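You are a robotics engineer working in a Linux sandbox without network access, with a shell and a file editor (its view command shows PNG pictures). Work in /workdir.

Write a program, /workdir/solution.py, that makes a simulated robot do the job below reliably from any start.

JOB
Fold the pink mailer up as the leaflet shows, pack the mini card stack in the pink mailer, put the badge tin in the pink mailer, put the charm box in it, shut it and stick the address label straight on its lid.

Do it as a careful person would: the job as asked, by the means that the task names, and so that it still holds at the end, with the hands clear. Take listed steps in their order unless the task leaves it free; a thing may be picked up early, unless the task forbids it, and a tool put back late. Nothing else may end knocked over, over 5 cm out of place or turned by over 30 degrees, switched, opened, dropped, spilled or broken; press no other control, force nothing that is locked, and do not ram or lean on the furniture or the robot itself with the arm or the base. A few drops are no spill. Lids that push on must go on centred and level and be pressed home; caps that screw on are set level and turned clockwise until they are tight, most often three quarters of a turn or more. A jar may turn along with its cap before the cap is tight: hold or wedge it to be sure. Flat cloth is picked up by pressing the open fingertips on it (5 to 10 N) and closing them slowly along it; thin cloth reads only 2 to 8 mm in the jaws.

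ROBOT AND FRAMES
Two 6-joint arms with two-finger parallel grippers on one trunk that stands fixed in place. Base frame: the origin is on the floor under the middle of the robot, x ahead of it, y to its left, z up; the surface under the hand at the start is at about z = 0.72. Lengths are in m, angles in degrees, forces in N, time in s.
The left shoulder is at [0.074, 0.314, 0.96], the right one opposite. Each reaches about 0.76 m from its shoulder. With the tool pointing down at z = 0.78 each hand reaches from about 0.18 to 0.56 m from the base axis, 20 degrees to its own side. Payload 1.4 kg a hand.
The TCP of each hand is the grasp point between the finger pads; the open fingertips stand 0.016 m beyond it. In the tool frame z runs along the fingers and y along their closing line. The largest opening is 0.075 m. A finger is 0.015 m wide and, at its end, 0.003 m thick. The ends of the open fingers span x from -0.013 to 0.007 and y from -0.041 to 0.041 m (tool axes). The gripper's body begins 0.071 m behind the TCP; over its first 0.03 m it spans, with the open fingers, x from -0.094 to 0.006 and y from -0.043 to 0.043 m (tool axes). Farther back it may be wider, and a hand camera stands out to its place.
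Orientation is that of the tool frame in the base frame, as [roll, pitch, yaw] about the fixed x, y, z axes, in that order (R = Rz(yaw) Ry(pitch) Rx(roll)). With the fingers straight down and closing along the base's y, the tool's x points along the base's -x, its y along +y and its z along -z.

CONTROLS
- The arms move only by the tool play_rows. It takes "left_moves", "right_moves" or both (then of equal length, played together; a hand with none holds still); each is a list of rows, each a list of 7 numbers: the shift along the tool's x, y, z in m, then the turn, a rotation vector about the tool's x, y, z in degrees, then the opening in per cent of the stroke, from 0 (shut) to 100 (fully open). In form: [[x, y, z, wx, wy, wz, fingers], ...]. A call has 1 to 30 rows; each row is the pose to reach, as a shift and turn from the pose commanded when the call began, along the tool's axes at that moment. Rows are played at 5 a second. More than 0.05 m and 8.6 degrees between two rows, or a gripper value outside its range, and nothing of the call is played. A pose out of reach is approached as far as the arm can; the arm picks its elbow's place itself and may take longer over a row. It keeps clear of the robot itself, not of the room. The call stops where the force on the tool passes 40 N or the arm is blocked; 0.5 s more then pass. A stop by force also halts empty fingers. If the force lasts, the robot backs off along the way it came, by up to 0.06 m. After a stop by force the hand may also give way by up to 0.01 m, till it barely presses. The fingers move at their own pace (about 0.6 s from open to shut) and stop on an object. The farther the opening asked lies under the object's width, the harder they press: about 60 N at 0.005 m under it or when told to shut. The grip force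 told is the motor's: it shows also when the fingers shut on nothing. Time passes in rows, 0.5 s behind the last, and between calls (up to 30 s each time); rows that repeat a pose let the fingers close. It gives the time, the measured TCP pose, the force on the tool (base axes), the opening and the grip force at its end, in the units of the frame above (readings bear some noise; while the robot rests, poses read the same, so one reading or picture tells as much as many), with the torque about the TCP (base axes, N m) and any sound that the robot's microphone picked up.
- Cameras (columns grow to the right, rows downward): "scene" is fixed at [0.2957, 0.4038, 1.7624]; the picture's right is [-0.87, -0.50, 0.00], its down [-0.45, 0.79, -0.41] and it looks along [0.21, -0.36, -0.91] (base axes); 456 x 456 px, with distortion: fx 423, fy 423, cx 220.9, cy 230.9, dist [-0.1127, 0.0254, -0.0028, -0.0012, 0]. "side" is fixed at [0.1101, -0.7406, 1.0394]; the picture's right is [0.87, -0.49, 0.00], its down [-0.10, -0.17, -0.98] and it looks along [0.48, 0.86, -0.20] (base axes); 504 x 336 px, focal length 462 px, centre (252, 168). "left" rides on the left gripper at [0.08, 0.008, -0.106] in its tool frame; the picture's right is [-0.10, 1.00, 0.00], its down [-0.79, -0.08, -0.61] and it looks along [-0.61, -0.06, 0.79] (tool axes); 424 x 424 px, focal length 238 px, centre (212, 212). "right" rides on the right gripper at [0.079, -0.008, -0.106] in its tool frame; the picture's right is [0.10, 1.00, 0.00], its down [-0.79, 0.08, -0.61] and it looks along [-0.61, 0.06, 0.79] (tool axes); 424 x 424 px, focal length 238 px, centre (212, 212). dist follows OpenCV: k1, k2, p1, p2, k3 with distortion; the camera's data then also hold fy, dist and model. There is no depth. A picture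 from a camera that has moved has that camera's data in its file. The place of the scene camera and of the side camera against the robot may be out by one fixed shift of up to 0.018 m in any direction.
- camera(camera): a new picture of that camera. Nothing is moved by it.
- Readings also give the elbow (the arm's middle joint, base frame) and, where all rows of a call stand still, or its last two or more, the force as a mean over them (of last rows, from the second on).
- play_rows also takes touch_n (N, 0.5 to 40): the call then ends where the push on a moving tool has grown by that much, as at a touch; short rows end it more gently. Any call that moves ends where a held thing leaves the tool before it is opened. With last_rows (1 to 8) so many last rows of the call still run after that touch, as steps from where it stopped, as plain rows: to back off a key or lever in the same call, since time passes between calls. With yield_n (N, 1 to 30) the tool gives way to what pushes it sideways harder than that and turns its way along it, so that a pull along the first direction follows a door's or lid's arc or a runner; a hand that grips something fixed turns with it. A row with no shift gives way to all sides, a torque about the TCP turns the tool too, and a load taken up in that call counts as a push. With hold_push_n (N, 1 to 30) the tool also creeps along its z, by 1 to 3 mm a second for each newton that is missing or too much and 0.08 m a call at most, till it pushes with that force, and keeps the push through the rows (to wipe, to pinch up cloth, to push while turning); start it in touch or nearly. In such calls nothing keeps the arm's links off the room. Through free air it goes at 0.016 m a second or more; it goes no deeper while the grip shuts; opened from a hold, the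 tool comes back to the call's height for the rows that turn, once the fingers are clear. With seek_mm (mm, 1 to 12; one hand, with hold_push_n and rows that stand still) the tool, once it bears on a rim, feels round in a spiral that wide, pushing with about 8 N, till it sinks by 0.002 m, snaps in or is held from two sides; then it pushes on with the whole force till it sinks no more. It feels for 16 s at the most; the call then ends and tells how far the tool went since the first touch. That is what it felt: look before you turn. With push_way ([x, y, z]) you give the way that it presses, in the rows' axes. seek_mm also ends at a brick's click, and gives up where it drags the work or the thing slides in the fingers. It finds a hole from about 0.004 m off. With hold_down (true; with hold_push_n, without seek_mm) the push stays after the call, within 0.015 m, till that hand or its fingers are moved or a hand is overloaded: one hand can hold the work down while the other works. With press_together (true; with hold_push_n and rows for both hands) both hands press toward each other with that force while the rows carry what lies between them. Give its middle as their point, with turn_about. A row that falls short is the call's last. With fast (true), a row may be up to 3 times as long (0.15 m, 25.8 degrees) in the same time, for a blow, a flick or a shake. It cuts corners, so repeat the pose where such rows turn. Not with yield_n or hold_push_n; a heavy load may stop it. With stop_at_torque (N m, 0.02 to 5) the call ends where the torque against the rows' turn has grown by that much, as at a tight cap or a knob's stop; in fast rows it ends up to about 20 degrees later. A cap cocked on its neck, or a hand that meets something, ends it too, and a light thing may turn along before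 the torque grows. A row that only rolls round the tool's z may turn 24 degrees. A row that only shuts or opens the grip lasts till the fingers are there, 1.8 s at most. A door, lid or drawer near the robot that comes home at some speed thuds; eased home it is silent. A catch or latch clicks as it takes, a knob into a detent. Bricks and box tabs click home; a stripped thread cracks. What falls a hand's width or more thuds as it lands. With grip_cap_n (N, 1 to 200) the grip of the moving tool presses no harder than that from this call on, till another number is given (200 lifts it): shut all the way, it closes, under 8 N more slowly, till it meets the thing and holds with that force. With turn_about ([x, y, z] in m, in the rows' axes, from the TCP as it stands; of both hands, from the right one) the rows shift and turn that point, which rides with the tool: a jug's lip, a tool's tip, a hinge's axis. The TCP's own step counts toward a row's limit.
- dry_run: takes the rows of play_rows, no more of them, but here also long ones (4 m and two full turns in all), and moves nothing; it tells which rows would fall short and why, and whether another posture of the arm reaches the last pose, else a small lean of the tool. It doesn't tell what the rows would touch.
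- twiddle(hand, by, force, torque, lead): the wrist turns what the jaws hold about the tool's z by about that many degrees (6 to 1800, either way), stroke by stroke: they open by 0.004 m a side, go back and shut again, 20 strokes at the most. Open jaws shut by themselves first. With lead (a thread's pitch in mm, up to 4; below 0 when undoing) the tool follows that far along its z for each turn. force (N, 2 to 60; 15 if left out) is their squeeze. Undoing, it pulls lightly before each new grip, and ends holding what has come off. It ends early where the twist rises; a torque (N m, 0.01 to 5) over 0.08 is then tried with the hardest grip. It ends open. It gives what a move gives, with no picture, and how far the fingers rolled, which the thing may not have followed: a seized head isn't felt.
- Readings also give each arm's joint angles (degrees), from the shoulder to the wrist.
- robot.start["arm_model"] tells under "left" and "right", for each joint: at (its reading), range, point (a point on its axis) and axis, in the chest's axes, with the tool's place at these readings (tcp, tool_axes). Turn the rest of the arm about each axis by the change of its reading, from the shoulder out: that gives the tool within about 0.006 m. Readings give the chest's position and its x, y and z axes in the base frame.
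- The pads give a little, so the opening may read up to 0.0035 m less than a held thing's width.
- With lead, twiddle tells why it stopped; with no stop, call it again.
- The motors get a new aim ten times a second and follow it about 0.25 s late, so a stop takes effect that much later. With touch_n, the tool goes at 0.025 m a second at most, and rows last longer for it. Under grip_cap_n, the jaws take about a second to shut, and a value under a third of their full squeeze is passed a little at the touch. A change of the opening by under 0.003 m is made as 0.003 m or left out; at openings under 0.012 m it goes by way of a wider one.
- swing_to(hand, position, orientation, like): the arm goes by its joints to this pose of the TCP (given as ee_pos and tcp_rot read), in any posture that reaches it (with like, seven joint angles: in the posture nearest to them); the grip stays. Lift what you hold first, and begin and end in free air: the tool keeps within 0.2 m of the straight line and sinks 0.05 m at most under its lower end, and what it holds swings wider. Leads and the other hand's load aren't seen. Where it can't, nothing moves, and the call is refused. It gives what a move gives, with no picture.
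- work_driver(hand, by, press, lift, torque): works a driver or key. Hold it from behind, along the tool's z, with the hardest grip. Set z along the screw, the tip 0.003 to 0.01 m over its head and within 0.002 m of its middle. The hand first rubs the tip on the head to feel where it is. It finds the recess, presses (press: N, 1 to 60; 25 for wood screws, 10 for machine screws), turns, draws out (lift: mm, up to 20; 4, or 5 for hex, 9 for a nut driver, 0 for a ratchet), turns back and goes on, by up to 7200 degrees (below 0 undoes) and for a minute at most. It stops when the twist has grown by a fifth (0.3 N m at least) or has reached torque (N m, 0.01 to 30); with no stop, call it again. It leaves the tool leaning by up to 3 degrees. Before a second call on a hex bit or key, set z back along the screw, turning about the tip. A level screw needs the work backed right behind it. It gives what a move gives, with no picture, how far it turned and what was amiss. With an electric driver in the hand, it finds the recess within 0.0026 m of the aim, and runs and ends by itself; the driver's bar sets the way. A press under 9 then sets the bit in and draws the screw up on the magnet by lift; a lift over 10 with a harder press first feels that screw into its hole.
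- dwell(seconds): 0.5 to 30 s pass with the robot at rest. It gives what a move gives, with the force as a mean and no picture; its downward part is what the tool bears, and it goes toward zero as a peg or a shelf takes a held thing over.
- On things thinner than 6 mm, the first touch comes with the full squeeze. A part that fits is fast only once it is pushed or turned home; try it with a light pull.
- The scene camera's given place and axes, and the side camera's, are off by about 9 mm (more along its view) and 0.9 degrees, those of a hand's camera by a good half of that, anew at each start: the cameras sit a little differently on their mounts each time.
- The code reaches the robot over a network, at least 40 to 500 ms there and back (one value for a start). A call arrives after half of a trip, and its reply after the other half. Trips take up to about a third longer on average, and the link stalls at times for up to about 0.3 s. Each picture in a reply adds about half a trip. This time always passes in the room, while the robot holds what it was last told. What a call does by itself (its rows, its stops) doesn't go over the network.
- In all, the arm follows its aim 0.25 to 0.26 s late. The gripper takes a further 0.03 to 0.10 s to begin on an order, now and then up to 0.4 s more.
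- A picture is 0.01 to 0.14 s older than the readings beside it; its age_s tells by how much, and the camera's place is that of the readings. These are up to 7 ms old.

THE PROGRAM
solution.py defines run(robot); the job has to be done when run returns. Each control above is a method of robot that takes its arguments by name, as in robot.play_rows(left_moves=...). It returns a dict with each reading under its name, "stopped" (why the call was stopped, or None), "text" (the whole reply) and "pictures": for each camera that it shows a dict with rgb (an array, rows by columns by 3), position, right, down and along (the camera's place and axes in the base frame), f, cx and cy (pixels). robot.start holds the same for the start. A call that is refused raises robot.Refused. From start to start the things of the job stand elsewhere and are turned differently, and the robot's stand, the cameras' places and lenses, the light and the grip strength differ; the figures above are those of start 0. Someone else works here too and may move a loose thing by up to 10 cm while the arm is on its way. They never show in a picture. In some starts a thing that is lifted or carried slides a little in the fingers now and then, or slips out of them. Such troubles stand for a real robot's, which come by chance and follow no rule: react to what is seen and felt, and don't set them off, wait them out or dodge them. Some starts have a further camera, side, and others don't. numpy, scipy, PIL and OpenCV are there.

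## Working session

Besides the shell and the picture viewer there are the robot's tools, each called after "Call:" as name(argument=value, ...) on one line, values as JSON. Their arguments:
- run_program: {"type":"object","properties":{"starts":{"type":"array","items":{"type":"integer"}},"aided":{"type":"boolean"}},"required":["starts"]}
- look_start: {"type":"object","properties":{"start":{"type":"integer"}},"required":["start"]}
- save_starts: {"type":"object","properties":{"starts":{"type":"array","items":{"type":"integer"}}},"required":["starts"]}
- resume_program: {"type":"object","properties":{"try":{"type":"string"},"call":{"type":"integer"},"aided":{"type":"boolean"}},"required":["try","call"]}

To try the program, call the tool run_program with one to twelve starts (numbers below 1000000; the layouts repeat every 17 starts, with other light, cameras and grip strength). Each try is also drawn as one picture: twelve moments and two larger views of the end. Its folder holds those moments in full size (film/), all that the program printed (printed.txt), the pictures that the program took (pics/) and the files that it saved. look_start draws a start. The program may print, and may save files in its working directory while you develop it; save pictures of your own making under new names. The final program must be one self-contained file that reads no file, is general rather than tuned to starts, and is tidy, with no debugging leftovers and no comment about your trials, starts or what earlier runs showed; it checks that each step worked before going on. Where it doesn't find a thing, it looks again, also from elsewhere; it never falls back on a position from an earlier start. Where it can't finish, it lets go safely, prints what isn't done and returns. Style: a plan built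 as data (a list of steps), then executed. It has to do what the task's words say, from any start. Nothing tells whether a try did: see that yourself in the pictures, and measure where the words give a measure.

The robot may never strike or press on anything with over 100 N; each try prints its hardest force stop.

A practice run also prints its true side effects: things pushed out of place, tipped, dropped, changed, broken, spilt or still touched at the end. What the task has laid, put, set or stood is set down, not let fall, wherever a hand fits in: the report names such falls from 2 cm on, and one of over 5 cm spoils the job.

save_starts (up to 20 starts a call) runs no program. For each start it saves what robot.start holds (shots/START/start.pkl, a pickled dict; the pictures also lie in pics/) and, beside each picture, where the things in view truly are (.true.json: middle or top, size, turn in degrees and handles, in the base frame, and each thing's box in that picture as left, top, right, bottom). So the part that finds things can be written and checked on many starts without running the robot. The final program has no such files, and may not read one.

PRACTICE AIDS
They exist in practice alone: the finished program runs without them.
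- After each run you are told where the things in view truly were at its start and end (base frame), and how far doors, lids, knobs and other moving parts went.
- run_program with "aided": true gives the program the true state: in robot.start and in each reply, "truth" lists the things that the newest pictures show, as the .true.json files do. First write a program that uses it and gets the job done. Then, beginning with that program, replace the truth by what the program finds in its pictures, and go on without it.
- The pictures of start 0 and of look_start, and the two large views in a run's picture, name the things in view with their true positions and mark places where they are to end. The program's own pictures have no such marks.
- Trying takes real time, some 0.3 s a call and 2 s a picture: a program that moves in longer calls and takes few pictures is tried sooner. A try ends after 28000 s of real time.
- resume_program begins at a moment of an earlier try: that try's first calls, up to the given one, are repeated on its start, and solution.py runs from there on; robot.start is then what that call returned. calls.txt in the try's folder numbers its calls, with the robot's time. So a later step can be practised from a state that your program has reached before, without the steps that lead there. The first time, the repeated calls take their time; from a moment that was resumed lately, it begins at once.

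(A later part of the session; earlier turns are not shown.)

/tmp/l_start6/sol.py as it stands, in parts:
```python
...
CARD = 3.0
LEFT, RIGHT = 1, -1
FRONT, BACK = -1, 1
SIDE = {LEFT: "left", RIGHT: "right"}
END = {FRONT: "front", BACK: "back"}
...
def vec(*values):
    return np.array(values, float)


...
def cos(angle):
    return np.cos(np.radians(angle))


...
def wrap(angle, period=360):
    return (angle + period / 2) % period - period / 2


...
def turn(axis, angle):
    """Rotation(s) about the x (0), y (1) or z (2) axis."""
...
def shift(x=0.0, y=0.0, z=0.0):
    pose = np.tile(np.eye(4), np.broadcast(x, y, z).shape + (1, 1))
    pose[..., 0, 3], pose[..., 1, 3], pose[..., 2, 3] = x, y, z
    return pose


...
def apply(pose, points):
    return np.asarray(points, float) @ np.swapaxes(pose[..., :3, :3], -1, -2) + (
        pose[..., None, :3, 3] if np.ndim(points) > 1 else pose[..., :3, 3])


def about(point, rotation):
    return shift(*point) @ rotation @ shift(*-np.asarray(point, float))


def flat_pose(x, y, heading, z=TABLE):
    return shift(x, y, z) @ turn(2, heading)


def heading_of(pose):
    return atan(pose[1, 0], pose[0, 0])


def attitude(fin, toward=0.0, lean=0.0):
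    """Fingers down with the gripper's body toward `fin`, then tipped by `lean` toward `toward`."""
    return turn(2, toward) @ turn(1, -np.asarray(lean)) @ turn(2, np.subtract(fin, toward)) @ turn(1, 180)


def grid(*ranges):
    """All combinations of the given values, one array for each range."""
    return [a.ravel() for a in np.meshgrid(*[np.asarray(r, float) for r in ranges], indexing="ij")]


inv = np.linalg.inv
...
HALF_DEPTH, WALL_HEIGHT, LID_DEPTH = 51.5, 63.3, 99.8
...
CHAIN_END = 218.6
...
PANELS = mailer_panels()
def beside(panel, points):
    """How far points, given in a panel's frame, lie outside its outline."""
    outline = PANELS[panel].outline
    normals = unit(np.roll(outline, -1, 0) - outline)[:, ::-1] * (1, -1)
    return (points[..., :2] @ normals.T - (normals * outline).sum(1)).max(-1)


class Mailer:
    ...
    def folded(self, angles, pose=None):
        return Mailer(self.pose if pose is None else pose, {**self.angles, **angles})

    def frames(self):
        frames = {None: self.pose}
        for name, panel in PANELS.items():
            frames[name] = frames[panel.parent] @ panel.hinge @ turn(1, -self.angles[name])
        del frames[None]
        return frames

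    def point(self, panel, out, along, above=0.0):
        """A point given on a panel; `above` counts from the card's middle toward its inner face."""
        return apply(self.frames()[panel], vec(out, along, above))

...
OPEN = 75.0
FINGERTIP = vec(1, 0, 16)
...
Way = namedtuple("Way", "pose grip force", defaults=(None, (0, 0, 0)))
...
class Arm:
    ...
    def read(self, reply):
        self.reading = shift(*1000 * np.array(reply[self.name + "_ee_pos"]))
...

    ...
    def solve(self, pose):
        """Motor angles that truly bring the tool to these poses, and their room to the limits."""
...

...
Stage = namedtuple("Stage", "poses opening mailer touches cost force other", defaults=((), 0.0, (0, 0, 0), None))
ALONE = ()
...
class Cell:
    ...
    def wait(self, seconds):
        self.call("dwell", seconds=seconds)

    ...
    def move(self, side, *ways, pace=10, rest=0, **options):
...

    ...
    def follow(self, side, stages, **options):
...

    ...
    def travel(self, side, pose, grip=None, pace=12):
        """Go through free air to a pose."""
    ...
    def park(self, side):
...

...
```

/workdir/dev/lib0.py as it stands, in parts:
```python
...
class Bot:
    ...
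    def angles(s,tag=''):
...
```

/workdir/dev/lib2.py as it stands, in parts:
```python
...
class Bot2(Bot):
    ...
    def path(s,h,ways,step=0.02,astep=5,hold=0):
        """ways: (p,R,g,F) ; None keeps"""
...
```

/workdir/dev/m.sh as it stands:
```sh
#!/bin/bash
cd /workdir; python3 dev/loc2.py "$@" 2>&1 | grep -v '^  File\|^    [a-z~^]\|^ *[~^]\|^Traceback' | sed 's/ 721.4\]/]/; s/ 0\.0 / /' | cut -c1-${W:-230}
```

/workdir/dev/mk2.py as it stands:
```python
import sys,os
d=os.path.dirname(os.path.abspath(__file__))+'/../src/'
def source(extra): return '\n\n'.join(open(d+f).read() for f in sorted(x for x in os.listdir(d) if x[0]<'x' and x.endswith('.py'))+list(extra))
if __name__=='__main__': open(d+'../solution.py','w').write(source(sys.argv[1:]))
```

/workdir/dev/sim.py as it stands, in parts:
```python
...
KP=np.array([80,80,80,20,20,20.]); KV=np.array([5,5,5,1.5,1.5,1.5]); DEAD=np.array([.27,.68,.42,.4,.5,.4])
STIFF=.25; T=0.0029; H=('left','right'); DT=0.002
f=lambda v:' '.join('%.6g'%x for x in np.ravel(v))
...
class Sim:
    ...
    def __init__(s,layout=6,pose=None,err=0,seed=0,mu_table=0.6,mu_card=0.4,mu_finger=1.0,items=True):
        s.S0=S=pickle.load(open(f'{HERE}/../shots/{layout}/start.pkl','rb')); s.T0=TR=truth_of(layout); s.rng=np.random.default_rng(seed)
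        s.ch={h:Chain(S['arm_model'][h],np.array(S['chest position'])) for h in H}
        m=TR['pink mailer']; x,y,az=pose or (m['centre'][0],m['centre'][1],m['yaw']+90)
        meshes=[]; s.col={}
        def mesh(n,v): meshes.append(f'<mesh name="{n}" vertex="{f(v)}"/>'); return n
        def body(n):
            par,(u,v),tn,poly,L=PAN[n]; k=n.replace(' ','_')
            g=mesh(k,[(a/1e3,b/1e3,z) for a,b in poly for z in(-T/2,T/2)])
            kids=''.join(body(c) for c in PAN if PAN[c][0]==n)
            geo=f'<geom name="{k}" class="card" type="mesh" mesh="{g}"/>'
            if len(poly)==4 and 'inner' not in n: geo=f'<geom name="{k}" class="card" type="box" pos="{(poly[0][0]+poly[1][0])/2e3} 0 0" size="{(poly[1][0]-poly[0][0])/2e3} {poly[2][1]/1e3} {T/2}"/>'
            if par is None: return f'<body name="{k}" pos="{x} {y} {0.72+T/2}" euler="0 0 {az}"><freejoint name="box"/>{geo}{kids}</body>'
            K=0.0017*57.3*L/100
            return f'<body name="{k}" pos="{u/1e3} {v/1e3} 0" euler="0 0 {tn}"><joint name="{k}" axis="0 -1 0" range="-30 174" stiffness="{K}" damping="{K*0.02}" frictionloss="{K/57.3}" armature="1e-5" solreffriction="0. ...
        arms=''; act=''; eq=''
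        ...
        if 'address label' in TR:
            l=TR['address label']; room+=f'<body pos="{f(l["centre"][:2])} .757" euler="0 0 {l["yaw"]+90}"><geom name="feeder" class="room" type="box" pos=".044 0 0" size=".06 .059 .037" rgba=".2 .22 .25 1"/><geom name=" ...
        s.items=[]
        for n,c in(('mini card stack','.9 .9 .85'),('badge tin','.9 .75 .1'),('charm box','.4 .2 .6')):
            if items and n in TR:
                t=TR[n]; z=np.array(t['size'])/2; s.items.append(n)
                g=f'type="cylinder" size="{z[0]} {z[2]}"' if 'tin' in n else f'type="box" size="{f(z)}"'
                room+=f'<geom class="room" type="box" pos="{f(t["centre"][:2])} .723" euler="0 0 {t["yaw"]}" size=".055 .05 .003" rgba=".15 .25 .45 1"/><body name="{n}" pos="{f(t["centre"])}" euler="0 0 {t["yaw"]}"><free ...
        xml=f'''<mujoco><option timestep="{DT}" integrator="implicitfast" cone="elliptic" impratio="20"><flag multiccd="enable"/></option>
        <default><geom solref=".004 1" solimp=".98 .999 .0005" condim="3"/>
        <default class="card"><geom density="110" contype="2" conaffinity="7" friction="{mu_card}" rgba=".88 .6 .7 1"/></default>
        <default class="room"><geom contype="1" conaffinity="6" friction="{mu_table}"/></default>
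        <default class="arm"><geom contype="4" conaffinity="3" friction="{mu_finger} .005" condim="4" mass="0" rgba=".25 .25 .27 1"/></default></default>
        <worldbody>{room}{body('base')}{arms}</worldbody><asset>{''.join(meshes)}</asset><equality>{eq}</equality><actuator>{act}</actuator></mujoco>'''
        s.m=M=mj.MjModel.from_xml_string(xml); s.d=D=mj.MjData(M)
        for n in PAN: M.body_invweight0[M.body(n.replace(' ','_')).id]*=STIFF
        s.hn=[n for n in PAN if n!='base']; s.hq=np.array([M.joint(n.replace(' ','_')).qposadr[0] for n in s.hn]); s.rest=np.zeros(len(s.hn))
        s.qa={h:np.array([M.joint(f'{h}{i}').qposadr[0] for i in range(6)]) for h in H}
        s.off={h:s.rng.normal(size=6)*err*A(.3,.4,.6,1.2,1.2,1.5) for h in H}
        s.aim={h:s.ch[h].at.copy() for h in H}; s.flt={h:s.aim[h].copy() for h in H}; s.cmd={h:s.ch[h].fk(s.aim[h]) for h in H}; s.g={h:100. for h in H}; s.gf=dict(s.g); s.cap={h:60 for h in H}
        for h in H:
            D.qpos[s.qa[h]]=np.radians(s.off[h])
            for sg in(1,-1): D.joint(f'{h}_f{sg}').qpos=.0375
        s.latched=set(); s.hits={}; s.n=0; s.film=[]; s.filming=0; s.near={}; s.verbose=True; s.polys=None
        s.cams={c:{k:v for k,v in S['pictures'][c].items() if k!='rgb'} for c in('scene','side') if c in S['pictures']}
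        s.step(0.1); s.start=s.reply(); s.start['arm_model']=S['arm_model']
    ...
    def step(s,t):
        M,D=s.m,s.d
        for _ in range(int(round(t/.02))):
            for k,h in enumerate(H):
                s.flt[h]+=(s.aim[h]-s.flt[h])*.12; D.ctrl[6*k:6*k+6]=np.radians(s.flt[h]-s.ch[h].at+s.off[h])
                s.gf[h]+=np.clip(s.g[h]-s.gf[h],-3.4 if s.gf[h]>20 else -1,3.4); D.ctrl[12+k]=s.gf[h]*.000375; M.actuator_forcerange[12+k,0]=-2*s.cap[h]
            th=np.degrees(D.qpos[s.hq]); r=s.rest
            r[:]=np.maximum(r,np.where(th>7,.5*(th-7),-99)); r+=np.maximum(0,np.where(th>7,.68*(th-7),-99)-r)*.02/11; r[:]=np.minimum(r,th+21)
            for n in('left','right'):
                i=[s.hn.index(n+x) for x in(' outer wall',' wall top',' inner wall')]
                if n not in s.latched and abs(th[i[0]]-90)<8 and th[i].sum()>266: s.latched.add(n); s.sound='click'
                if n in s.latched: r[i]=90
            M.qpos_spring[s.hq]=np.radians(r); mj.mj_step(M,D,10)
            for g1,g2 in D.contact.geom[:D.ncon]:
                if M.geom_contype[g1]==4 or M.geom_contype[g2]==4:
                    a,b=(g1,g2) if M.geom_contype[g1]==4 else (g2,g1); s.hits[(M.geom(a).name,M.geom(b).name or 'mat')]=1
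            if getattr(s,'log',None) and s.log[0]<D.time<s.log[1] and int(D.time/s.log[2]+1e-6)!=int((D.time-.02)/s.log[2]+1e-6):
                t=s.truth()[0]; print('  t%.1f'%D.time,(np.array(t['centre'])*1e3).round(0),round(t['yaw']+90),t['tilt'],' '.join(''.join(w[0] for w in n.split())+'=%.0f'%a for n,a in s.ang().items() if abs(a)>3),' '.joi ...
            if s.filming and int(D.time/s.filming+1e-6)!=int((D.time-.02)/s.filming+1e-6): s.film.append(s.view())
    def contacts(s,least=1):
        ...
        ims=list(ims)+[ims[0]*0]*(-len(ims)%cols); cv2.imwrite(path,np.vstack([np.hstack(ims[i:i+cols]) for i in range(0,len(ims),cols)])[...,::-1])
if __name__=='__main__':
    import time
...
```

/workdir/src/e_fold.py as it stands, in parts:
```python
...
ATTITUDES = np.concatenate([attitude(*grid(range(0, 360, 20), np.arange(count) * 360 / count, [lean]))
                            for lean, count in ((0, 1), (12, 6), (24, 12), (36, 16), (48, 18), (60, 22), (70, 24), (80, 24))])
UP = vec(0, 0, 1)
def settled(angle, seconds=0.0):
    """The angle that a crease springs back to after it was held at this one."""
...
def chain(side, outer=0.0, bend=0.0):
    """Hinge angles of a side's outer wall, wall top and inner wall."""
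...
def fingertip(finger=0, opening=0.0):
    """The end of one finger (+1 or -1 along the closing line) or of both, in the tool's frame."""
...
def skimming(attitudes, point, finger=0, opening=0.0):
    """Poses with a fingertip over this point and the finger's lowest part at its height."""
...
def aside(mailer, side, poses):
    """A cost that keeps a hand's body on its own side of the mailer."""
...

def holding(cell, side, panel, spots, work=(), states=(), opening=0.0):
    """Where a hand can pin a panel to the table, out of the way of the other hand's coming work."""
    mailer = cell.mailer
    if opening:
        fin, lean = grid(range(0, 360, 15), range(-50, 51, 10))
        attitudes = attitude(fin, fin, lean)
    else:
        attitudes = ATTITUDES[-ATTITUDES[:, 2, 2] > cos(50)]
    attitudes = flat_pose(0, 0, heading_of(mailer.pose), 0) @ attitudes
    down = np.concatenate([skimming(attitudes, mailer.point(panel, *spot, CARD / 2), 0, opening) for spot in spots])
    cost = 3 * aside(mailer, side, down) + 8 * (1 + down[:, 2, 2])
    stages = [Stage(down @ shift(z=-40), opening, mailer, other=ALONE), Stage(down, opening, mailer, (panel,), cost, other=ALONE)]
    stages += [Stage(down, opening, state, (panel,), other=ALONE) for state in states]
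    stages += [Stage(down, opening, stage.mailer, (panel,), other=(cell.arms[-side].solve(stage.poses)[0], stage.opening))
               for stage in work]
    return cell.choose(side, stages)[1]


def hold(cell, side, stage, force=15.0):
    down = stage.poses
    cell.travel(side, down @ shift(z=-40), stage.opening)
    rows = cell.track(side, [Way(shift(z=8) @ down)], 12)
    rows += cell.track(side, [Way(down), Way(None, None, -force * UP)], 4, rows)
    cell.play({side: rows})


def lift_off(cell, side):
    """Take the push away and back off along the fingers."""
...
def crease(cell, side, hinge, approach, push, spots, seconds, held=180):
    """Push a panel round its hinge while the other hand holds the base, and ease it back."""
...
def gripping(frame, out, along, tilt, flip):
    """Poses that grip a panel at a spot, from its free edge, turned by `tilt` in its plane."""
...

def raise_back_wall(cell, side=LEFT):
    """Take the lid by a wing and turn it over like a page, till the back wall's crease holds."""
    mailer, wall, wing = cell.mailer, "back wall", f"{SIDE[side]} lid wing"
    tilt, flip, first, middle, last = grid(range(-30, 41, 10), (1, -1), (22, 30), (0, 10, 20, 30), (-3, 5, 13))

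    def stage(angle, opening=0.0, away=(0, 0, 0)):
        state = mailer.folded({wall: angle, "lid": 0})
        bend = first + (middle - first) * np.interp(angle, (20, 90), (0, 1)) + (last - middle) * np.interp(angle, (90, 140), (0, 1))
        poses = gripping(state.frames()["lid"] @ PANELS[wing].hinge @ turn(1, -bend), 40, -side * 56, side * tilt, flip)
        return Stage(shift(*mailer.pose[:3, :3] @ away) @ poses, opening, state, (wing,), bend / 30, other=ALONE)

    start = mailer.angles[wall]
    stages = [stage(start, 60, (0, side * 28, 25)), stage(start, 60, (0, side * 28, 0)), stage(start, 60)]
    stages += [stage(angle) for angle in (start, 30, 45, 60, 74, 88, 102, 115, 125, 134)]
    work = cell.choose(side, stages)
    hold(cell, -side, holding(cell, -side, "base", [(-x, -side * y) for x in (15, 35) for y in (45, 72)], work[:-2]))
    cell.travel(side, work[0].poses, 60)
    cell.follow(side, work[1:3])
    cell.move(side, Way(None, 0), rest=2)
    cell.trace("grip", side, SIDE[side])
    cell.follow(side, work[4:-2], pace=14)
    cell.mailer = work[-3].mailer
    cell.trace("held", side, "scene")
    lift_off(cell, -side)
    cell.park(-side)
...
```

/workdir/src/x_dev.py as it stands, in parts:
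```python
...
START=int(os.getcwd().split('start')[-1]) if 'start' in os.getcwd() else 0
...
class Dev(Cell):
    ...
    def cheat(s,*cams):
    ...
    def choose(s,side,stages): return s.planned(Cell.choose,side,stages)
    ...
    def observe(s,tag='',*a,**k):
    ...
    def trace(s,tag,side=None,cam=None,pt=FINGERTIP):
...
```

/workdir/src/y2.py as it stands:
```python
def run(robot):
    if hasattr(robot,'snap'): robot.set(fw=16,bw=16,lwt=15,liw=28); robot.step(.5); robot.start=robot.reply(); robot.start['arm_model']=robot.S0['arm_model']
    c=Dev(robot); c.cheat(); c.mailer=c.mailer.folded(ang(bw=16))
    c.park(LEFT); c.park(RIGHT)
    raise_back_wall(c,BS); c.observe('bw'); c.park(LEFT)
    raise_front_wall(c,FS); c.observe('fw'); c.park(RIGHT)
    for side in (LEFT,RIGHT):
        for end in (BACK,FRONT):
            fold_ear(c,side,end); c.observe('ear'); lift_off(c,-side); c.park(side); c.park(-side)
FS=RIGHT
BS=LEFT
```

```bash
cd /workdir && python3 - <<'E'
s=open('dev/sim.py').read()
s=s.replace("""<default><geom solref=".004 1" solimp=".98 .999 .0005" condim="3"/>""","""<default><geom solref="{SOLREF} 1" solimp=".95 .999 .0008" condim="3"/>""")
s=s.replace("STIFF=.25;","STIFF=float(os.environ.get('STIFF',.25)); SOLREF=float(os.environ.get('SOLREF',.008));")
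s=s.replace("<equality>","<contact>{ex}</contact><equality>")
s=s.replace("        xml=f'''","        ex=''.join(f'<exclude body1=\"{a}\" body2=\"{b}\"/>' for a,b in[('back_wall','left_lid_wing'),('back_wall','right_lid_wing'),('left_outer_wall','left_inner_wall'),('right_outer_wall','right_inner_wall')])\n        xml=f'''")
open('dev/sim.py','w').write(s)
E
for st in .25 1; do STIFF=$st W=200 dev/m.sh 6 x_dev.py y2.py film=0 "log=(18,24,.8)" "G={'VERBOSE':0}" "pose=(.38,-.05,0)"; done
```

```text
  t18.4 [384. -52. 721.] -3 0.1 fw=16 bw=12 lwt=15 liw=28 table:base=9 table:fw=2 table:row=5 base:rf-1_0=17
  t19.2 [384. -52. 721.] -3 0.1 fw=16 bw=12 lwt=15 liw=28 table:base=8 table:fw=2 table:row=5 base:rf-1_0=16
  t20.0 [384. -52. 721.] -3 0.1 fw=16 bw=12 lwt=15 liw=28 table:base=8 table:fw=2 table:row=5 base:rf-1_0=16
  t20.8 [384. -52. 721.] -3 0.1 fw=16 bw=12 lwt=15 liw=28 table:base=8 table:fw=2 table:row=5 base:rf-1_0=16
  t21.6 [384. -52. 721.] -3 0.1 fw=16 bw=12 lwt=15 liw=28 table:base=8 table:fw=2 table:row=5 base:rf-1_0=16
  t22.4 [384. -52. 721.] -3 0.1 fw=16 bw=12 lwt=15 liw=28 table:base=8 table:fw=2 table:row=5 base:rf-1_0=16
  t23.2 [384. -52. 721.] -3 0.1 fw=16 bw=12 lwt=15 liw=28 table:base=8 table:fw=2 table:row=5 base:rf-1_0=16
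  t24.0 [384. -52. 722.] -3 0.2 fw=16 bw=12 lwt=15 liw=28 
#14 t50 bw | [384.4 -52.3 721.7] -2.7 0.2 fw=16 bw=11 l=-2.5 lwt=15 liw=28
near {'d': 0.044, 'who': ('left_cap2', 'beam'), 'call': 13} hits []
sol.Trouble: no free path for the left hand
  t18.4 [385. -53. 721.] -3 0.2 fw=16 bw=4 l=5 lwt=15 liw=28 llw=38 table:base=8 table:fw=2 table:bw=1 table:row=5 base:rf-1_0=17 llw:lf1_0=2
  t19.2 [385. -53. 721.] -3 0.2 fw=16 bw=10 lwt=15 liw=28 llw=16 table:base=8 table:fw=2 table:row=5 base:rf-1_0=16
  t20.0 [385. -53. 721.] -3 0.2 fw=16 bw=10 lwt=15 liw=28 llw=16 table:base=8 table:fw=2 table:row=5 base:rf-1_0=16
  t20.8 [385. -53. 721.] -3 0.2 fw=16 bw=11 lwt=15 liw=28 llw=16 table:base=8 table:fw=2 table:row=5 base:rf-1_0=16
  t21.6 [385. -53. 721.] -3 0.2 fw=16 bw=11 lwt=15 liw=28 llw=16 table:base=8 table:fw=2 table:row=5 base:rf-1_0=16
  t22.4 [385. -53. 721.] -3 0.2 fw=16 bw=11 lwt=15 liw=28 llw=16 table:base=8 table:fw=2 table:row=5 base:rf-1_0=16
  t23.2 [385. -53. 721.] -3 0.2 fw=16 bw=11 lwt=15 liw=28 llw=16 table:base=8 table:fw=2 table:row=5 base:rf-1_0=16
  t24.0 [385. -53. 722.] -3 0.1 fw=16 bw=11 lwt=15 liw=28 llw=16 
#14 t50 bw | [385.9 -52.6 730.2] -3.1 9.6 fw=16 bw=11 l=-2.4 lwt=15 liw=28 llw=16
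near {'d': 0.044, 'who': ('left_cap2', 'beam'), 'call': 13} hits []
sol.Trouble: no free path for the left hand
```

```bash
cd /workdir && python3 - <<'E'
s=open('dev/sim.py').read()
s=s.replace('density="110"','density="{110*HEAVY}"').replace("get('STIFF',.25)); SOLREF=float(os.environ.get('SOLREF',.008));","get('STIFF',1)); SOLREF=float(os.environ.get('SOLREF',.005)); HEAVY=float(os.environ.get('HEAVY',8));")
s=s.replace('euler="0 0 {az}"><freejoint','euler="0 0 {az}" gravcomp="{1-1/HEAVY}"><freejoint').replace('euler="0 0 {tn}"><joint','euler="0 0 {tn}" gravcomp="{1-1/HEAVY}"><joint').replace('damping="{K*0.02}"','damping="{K*0.04}"')
s=s.replace('solimp=".95 .999 .0008"','solimp=".99 .999 .0003"').replace("-2*s.cap[h]","-2*min(30,s.cap[h])")
open('dev/sim.py','w').write(s)
E
W=200 dev/m.sh 6 x_dev.py y2.py film=0 "log=(16,24,.8)" "G={'VERBOSE':0}" "pose=(.38,-.05,0)"
```

```text
  t16.0 [380. -50. 721.] 0 fw=16 bw=12 lwt=15 liw=28 table:base=13 table:row=7 base:rf-1_0=20
  t16.8 [382. -51. 721.] -2 fw=15 bw=13 l=-3 lwt=15 liw=28 llw=-7 table:base=16 table:row=9 base:rf-1_0=25 llw:lf1_0=3
  t17.6 [385. -53. 721.] -4 fw=15 bw=25 l=-4 lwt=15 liw=28 llw=-9 table:base=17 table:row=10 base:rf-1_0=26 llw:lf1_0=4
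  t18.4 [386. -54. 721.] -4 fw=15 bw=21 lwt=15 liw=28 table:base=14 table:row=8 base:rf-1_0=21 llw:lf1_0=32 llw:lf-1_0=21
  t19.2 [386. -54. 721.] -4 fw=15 bw=20 l=9 lwt=15 liw=28 llw=24 table:base=13 table:row=7 base:rf-1_0=20 llw:lf1_0=36 llw:lf-1_0=27
  t20.0 [386. -54. 721.] -4 fw=15 bw=33 l=15 lwt=15 liw=28 llw=31 table:base=16 table:row=9 base:rf-1_0=24 llw:lf1_0=35 llw:lf-1_0=30
  t20.8 [386. -54. 722.] -4 0.3 fw=15 bw=48 l=21 lwt=15 liw=28 llw=34 table:base=16 table:row=10 base:rf-1_0=26 llw:lf1_0=39 llw:lf-1_0=29
  t21.6 [386. -54. 721.] -4 fw=15 bw=19 l=8 lwt=14 liw=28 llw=22 table:base=13 table:row=7 base:rf-1_0=21
  t22.4 [386. -54. 721.] -4 fw=15 bw=15 l=6 lwt=14 liw=28 llw=22 table:base=12 table:row=7 base:rf-1_0=19
  t23.2 [386. -54. 721.] -4 fw=15 bw=15 l=6 lwt=15 liw=28 llw=22 table:base=12 table:row=7 base:rf-1_0=19
  t24.0 [386. -54. 722.] -4 fw=15 bw=15 l=6 lwt=15 liw=28 llw=22 
#14 t50 bw | [386.4 -53.8 721.5] -4.2 0.1 fw=16 bw=16 l=6.6 lwt=15 liw=28 llw=22
near {'d': 0.0, 'who': ('left_rail', 'beam'), 'call': 13} hits []
sol.Trouble: no free path for the left hand
```

```bash
cd /workdir
python3 - <<'E'
s=open('/workdir/src/e_fold.py').read()
a=s.index("def holding("); b=s.index("def hold(")
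s=s[:a]+'''def pinning(mailer, side, panel, spots, opening):
    """Poses in which the fingertips pin a lying panel to the table, and what speaks against each."""
    if opening:
        fin, lean = grid(range(0, 360, 15), range(-50, 51, 10))
        attitudes = attitude(fin, fin, lean)
    else:
        attitudes = ATTITUDES[-ATTITUDES[:, 2, 2] > cos(50)]
    attitudes = flat_pose(0, 0, heading_of(mailer.pose), 0) @ attitudes
    down = np.concatenate([skimming(attitudes, mailer.point(panel, *spot, CARD / 2), 0, opening) for spot in spots])
    tips = apply(inv(mailer.frames()[panel]) @ down, [fingertip(finger, opening) for finger in (1, -1)])
    off = np.where(beside(panel, tips).max(1) > -9, np.inf, 0)
    return down, off + 3 * aside(mailer, side, down) + 8 * (1 + down[:, 2, 2])


def holding(cell, side, panel, spots, work=(), states=(), opening=0.0):
    """Where a hand can pin a panel to the table, out of the way of the other hand's coming work."""
    mailer = cell.mailer
    down, cost = pinning(mailer, side, panel, spots, opening)
    stages = [Stage(down, opening, mailer, (panel,), cost, other=ALONE), Stage(down @ shift(z=-40), opening, mailer, other=ALONE)]
    stages += [Stage(down, opening, state, (panel,), other=ALONE) for state in states]
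    stages += [Stage(down, opening, stage.mailer, (panel,), other=(cell.arms[-side].solve(stage.poses)[0], stage.opening))
               for stage in work]
    return cell.choose(side, stages)[0]


'''+s[b:]
a=s.index("def raise_back_wall(")
s=s[:a]+'''def between(start, goal, share):
    """A pose on the table part of the way from one to another."""
    return flat_pose(*(start + (goal - start) * share)[:2, 3], heading_of(start) + wrap(heading_of(goal) - heading_of(start)) * share)


def slide(cell, side, goal, force=6.0):
    """Press on the base with the open fingers and draw the mailer over the table."""
    mailer = cell.mailer
    down, cost = pinning(mailer, side, "base", [(x, side * y) for x in (0, 25) for y in (0, 30)], 70)
    states = [mailer.folded({}, between(mailer.pose, goal, share)) for share in np.linspace(0, 1, 4)]
    stages = [Stage(state.pose @ inv(mailer.pose) @ down, 70, state, ("base",), cost / 4) for state in states]
    stages = cell.choose(side, stages + [Stage(stages[i].poses @ shift(z=-40), 70, states[i]) for i in (0, -1)])
    hold(cell, side, stages[0], force)
    cell.trace("down", side, "scene")
    cell.move(side, *[Way(stage.poses, None, -force * UP) for stage in stages[1:4]], pace=10)
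    cell.trace("slid", side, "scene")
    lift_off(cell, side)
    cell.mailer = states[-1]


def scooping(cell, side):
    """Stages that flick a side's inner wall off the table, get a finger under it and turn it up between the fingers."""
    mailer, wall = cell.mailer, f"{SIDE[side]} inner wall"
    fin, x = grid((0, 180), (-24, 24))
    touches = (wall, f"{SIDE[side]} wall top", f"{SIDE[side]} outer wall")

    def stage(beyond, height, lean, inward=0, down=0, opening=OPEN, toward=1.0):
        tips = FINGERTIP + np.outer(side * cos(fin), (0, opening / 2 + 3, 0))
        poses = shift(x * toward, side * (CHAIN_END + beyond), height) @ attitude(fin, -90 * side, lean) @ shift(*-tips.T)
        return Stage(mailer.pose @ poses, opening, mailer, touches, 0.0, mailer.pose[:3, :3] @ vec(0, -side * inward, -down), ALONE)

    def fork(bend, opening):
        state = mailer.folded(chain(side, 0, bend))
        return Stage(gripping(state.frames()[wall], 46, 0, 0, side * cos(fin)), opening, state, touches, other=ALONE)

    return cell.choose(side, [
        stage(19, 35, 5), stage(19, 8, 5), stage(17, 0, 5, 0, 2), stage(13, 0, 5, 2, 2), stage(3, 0, 5, 4, 2),
        stage(3, 2, 5, 4), stage(3, 8, 5, 4), stage(15, 7, 5),
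        stage(15, 0, 10, 0, 1), stage(0, 0, 10, 3, 1), stage(-2, 8, 25, 3), stage(-14, 8, 50, 1), stage(-22, 3, 58, 0, 0, 20, 0.4),
        fork(32, 12), fork(45, 10), fork(58, 10), fork(75, 10)])


def scoop(cell, side):
    work = scooping(cell, side)
    cell.travel(side, work[0].poses, OPEN)
    cell.follow(side, work[1:2])
    cell.follow(side, work[2:8], pace=5)
    cell.trace("flick", side, SIDE[side])
    cell.follow(side, work[8:14], pace=5)
    cell.trace("fork", side, SIDE[side])
    cell.follow(side, work[14:])
    cell.mailer = work[-1].mailer


def rocking(cell, side, end, top):
    """Stages that grip a side's upturned inner wall and rock the base up on one wall's crease."""
    mailer, wall = cell.mailer.folded(chain(side, 0, 75)), f"{SIDE[side]} inner wall"
    tilt, flip = grid(range(-40, 51, 10), [side])
    grips = gripping(mailer.frames()[wall], 44, 0, side * tilt, flip)
    stages = []
    for angle in np.linspace(0, top, 6):
        pose = mailer.pose @ about((end * HALF_DEPTH, 0, CARD / 2), turn(1, end * angle))
        stages.append(Stage(pose @ inv(mailer.pose) @ grips, 0, mailer.folded({f"{END[end]} wall": angle}, pose), (wall,),
                            np.abs(tilt) / 100, other=ALONE))
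    return cell.choose(side, stages)


def rock(cell, side, end, top, seconds):
    work = rocking(cell, side, end, top)
    cell.move(side, Way(None, 10), Way(work[0].poses))
    cell.move(side, Way(None, 0), rest=2)
    cell.trace("grip", side)
    cell.follow(side, work[1:])
    cell.wait(seconds)
    cell.trace("rock", side, "scene")
    cell.follow(side, work[-2::-1])
    cell.trace("back", side, "scene")


def start_creases(cell, side=LEFT):
    """Use a side's inner wall as a handle to give the front and the back wall a first set, so that fingers get under them."""
    work = scooping(cell, side)[::2] + rocking(cell, side, FRONT, 42)
    hold(cell, -side, holding(cell, -side, "front wall", [(x, side * y) for x in (14, 24) for y in (0, 25, 45)], work, opening=60))
    cell.observe("held")
    scoop(cell, side)
    rock(cell, side, FRONT, 42, 4)
    lift_off(cell, -side)
    cell.mailer = cell.mailer.folded({"front wall": settled(42, 5)})
    cell.park(-side)
    rock(cell, side, BACK, 45, 4)
    cell.mailer = cell.mailer.folded({"back wall": settled(35, 5)})
    hold(cell, -side, holding(cell, -side, "base", [(-x, -side * y) for x in (15, 30) for y in (30, 45)], opening=60))
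    cell.move(side, Way(None, 30), rest=1)
    cell.move(side, Way(cell.arms[side].target @ shift(z=-50)), pace=15)
    cell.mailer = cell.mailer.folded(chain(side, 0, 40))


'''+s[a:]
s=s.replace('''    hold(cell, -side, holding(cell, -side, "base", [(-x, -side * y) for x in (15, 35) for y in (45, 72)], work[:-2]))
''','')
open('/workdir/src/e_fold.py','w').write(s)
E
cat > src/y2.py <<'E'
def run(robot):
    c=Dev(robot); c.cheat()
    c.park(LEFT); c.park(RIGHT)
    slide(c,RIGHT,flat_pose(380,-50,0),{6:4,23:8,40:14}.get(START,6)); c.observe('after')
    start_creases(c); c.observe('creases')
    raise_back_wall(c,LEFT); c.observe('bw')
E
W=260 dev/m.sh 6 x_dev.py y2.py film=6 "eye=(-190,25,.8)"
```

```text
   choose right 0.3s room 19 {} -60/120/20 -52/128/20
#4 t10 down tip[ -0.4 -30.    5.1] err[-0.4  0.   0.5] F[ 0.7 -1.2  7.3] w69.9 | [379.   35. ] -8.0 
#5 t12 slid tip[  15.2 -110.2    4.9] err[-1.8  3.5  0.3] F[3.  6.3 1.2] w70.0 | [378.9 -21.7] -3.4 
#6 t14 after | [378.9 -22.9 721.5] -3.3 
   choose left 0.1s room 18 {} 0/-90/5 0/-90/15
   choose left 0.0s room 19 {} 0/-90/15 -6/-22/44
   choose right 0.3s room 10 {} 165/165/0
#8 t20 held | [378.9 -22.9] -3.3 
   choose left 0.1s room 18 {} 0/-90/5 0/-90/15
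#11 t26 flick tip[-24.3 190.6  11.3] err[-0.3 -2.7  0.8] F[ 5.6 -2.9 -2.8] w75.0 | [378.9 -22.9] -3.3 liw=0.5
#12 t32 fork tip[ -0.5 183.8  20.4] err[0.5 0.4 1.1] F[-3.4  0.  -0.9] w12.0 | [378.9 -22.9] -3.3 low=10 lwt=5.1 liw=4.8
   choose left 0.0s room 19 {} 0/-90/15 -6/-22/44
#15 t36 grip tip[ -0.6 161.1  34.1] err[ 0.4 -2.9  1.2] F[-4.   0.9  2.2] w2.9 | [378.9 -22.9 721.5] -3.3 0.1 low=8.8 lwt=30 liw=36
#17 t43 rock tip[-35.3 161.5  59.5] err[-0.4 -2.5  0.9] F[ 5.5 -0.8 -3.9] w2.8 | [364.8 -22.  756.3] -3.3 41.7 fw=41 bw=-3.7 l=-2.2 low=7.8 lwt=30 liw=36
#18 t46 back tip[ -0.3 161.4  34. ] err[ 0.7 -2.6  1.2] F[-6.8 -1.3  1.1] w2.9 | [379.2 -22.7 721.5] -3.3 low=8.6 lwt=30 liw=36
   choose left 0.0s room 19 {} 4/-24/33 9/-137/19
#22 t54 grip tip[  7.6 163.   35.6] err[ 0.4 -1.4  1.2] F[ 4.9 -0.8 -2.9] w2.8 | [379.5 -24.2 722.4] -2.8 1.0 fw=19 bw=-1.6 tf=0.5 low=2.3 lwt=33 liw=40
#24 t61 rock tip[ 44.8 163.6  58.9] err[ 1.4 -0.8  2.7] F[-9.2  1.3  1.6] w2.8 | [395.4 -24.5 761.2] -3.4 42.9 fw=19 bw=39 l=4.2 low=1.8 lwt=33 liw=40 row=-1.2 rwt=-0.5
#25 t63 back tip[  6.8 164.2  34.9] err[-0.3 -0.3  0.5] F[ 6.   0.  -1.6] w2.8 | [380.  -22.8 723. ] -2.7 1.6 fw=19 bw=13 l=-2.5 low=1.5 lwt=34 liw=40
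   choose right 0.1s room 33 {} -60/120/20
#29 t71 creases | [381.8 -22.6] -1.5 fw=19 bw=14 l=-2.5 low=1.1 lwt=17 liw=22
   NO WAY left
     0 reach 120 free 84 {}
     1 reach 120 free 48 {}
     2 reach 120 free 60 {}
     3 reach 120 free 60 {}
     4 reach 123 free 51 {}
     5 reach 129 free 84 {}
     6 reach 111 free 81 {}
     7 reach 93 free 78 {}
     8 reach 78 free 78 {}
     9 reach 78 free 72 {}
     10 reach 72 free 60 {}
     11 reach 66 free 40 {}
     12 reach 46 free 22 {}
near {'d': 0.0, 'who': ('right_f1_1', 'beam'), 'call': 7} hits [('lf-1_1', 'left_inner_wall'), ('lf1_1', 'left_inner_wall')]
sol.Trouble: no clear way for the left hand
```

```bash
cd /workdir && cat > dev/plan.py <<'E'
"""planner-only harness: G, cell = setup(layout)"""
import sys,os,pickle,time; sys.path.insert(0,os.path.dirname(__file__))
import numpy as np
from mk2 import source
def load(*files):
    G={'__name__':'sol'}; open('/tmp/sol.py','w').write(source(files)); exec(compile(source(files),'/tmp/sol.py','exec'),G); return G
class R:
    def __init__(s,l): s.start=pickle.load(open(f'/workdir/shots/{l}/start.pkl','rb'))
def fmap(G,f,xs=(330,360,390,420,450),ys=(50,0,-50,-100,-150,-200),azs=(-25,-10,5,20,35),angles={}):
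    c=G['Cell'](R(6)); print('      '+' | '.join(f'az {a:<{3*len(ys)-4}}' for a in azs)); print('      '+' | '.join(' '.join('%2d'%(abs(y)//10) for y in ys) for a in azs))
    for x in xs:
        o=[]
        for az in azs:
            row=[]
            for y in ys:
                c.mailer=G['Mailer'](G['flat_pose'](x,y,az),angles)
                try: row.append('%2d'%min(99,f(c)))
                except G['Trouble']: row.append(' .')
            o.append(' '.join(row))
        print(f'x {x} '+' | '.join(o))
def room(c,side,stages): return min(c.arms[side].solve(s.poses)[1] for s in stages)
E
cat > dev/p1.py <<'E'
from plan import *
G=load(); globals().update({k:v for k,v in G.items() if k[0]!='_'})
def paging(cell,side,top):
    mailer, wall, wing = cell.mailer, "back wall", f"{SIDE[side]} lid wing"
    tilt, flip, first, middle, last, lid = grid(range(-40, 41, 10), (1, -1), (15,25, 35), (0, 15, 30), (0, 15,30),(0,15))
    def stage(angle, opening=0.0, away=(0, 0, 0)):
        state = mailer.folded({wall: angle, "lid": 0})
        bend = first + (middle - first) * np.interp(angle, (20, 90), (0, 1)) + (last - middle) * np.interp(angle, (90, 130), (0, 1))
        poses = gripping(state.frames()["lid"] @turn(1,-lid*np.interp(angle,(15,60,130),(0,1,0)))@ PANELS[wing].hinge @ turn(1, -bend), 38, -side * 56, side * tilt, flip)
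        return Stage(shift(*mailer.pose[:3, :3] @ away) @ poses, opening, state, (wing,'lid'), bend / 30, other=ALONE)
    start = mailer.angles[wall]
    stages = [stage(start, 50, (0, side * 28, 0)), stage(start, 50)]
    stages += [stage(angle) for angle in np.linspace(30,top,7)]
    return cell.choose(side, stages)
for top in (110,127):
    print(top); fmap(G,lambda c:room(c,1,paging(c,1,top)),angles={'back wall':16,'front wall':18,**chain(1,0,40)})
E
cd dev && time python3 p1.py
```

```text
110
      az -25            | az -10            | az 5              | az 20             | az 35            
       5  0  5 10 15 20 |  5  0  5 10 15 20 |  5  0  5 10 15 20 |  5  0  5 10 15 20 |  5  0  5 10 15 20
x 330  .  .  .  .  .  . |  .  .  3  .  .  1 |  6  9 13 14  6  9 |  6  9  8  8 12 10 |  .  .  7 10 15 21
x 360  .  .  .  .  .  . |  .  .  .  .  .  . |  5  9  8  9  8 12 |  8  8  6  8 11 10 |  5  8  7 10  9 12
x 390  .  .  .  .  .  . |  .  .  .  .  .  . |  .  4  8 12  8  7 | 11  9  6  7 11  9 |  7  8  8 10  9 12
x 420  .  .  .  .  .  . |  .  .  .  .  .  . |  .  .  3  .  .  2 | 12 14 15  7 10 14 |  7  8 10 10  9 11
x 450  .  .  .  .  .  . |  .  .  .  .  .  . |  .  .  .  .  1  . |  7  9  7  9 10 16 |  7  7 10  9  9 11
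127
      az -25            | az -10            | az 5              | az 20             | az 35            
       5  0  5 10 15 20 |  5  0  5 10 15 20 |  5  0  5 10 15 20 |  5  0  5 10 15 20 |  5  0  5 10 15 20
x 330  .  .  .  .  .  . |  .  .  .  .  .  . |  2  .  .  .  .  . |  .  .  .  .  .  . |  .  .  .  .  .  .
x 360  .  .  .  .  .  . |  .  .  .  .  .  . |  5  6  1  3  1  . |  .  3  7  6  5  . |  .  .  .  .  .  .
x 390  .  .  .  .  .  . |  .  .  .  .  .  . |  .  .  .  .  .  3 |  .  5  6  6  7  9 |  3  8  7  7  9 12
x 420  .  .  .  .  .  . |  .  .  .  .  .  . |  .  .  1  .  .  . |  .  .  .  . 10 14 |  7  8  7  7  9 11
x 450  .  .  .  .  .  . |  .  .  .  .  .  . |  .  .  .  .  .  . |  2  2  4  7 10  8 |  6  6  7  9  9 11
real	0m20.735s
user	0m20.057s
sys	0m0.848s
```

```bash
cd /workdir && cat > dev/p2.py <<'E'
from plan import *
import glob,json,cv2
G=load(); globals().update({k:v for k,v in G.items() if k[0]!='_'})
def truth(s):
    D={}
    for p in glob.glob(f'/workdir/shots/{s}/pics/*.true.json'):
        d=json.load(open(p))
        for t in (d if isinstance(d,list) else d.get('things',d)): D[t['name']]=t
    return D
if __name__=='__main__':
    print([ (n,{k:v for k,v in t.items() if k in('centre','size','yaw')}) for n,t in truth(0).items() if 'pink' not in n])
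    ims=[]
    for s in range(17):
        P=R(s).start['pictures']['scene']; k=.36; W,Hh=int(1300*k),int(900*k)
        u,v=np.meshgrid(np.arange(W),np.arange(Hh)); pts=np.stack([(950-v/k),(600-u/k),np.full(u.shape,722.)],-1)/1000
        c=(pts-np.array(P['position']))@np.array([P['right'],P['down'],P['along']]).T
        uv=cv2.projectPoints(c.reshape(-1,3),np.zeros(3),np.zeros(3),np.array([[P['f'],0,P['cx']],[0,P.get('fy',P['f']),P['cy']],[0,0,1]],float),np.array(P.get('dist',[0]*5),float))[0].reshape(Hh,W,2).astype('float32')
        im=cv2.remap(P['rgb'],uv[...,0],uv[...,1],1); cv2.putText(im,str(s),(5,25),0,.8,(255,255,0),2)
        for y in(314,-314): cv2.circle(im,(int((600-y)*k),int((950-74)*k)),4,(255,0,0),-1)
        for x in(200,400,600): 
            for y in range(-600,601,200): cv2.drawMarker(im,(int((600-y)*k),int((950-x)*k)),(0,255,0),0,6)
        ims.append(im)
    ims+=[ims[0]*0]*3; cv2.imwrite('/workdir/v/lay.png',np.vstack([np.hstack(ims[i:i+4]) for i in range(0,20,4)])[...,::-1])
E
cd dev && python3 p2.py
```

```text
[('mini card stack', {'centre': [0.682, 0.254, 0.734], 'size': [0.085, 0.054, 0.016], 'yaw': -122.0}), ('badge tin', {'centre': [0.597, 0.292, 0.734], 'size': [0.052, 0.052, 0.016], 'yaw': -136.0}), ('charm box', {'centre': [0.543, 0.369, 0.734], 'size': [0.062, 0.042, 0.016], 'yaw': -131.0}), ('address label', {'centre': [0.491, -0.324, 0.795], 'size': [0.054, 0.078, 0.0], 'yaw': -122.0})]
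```

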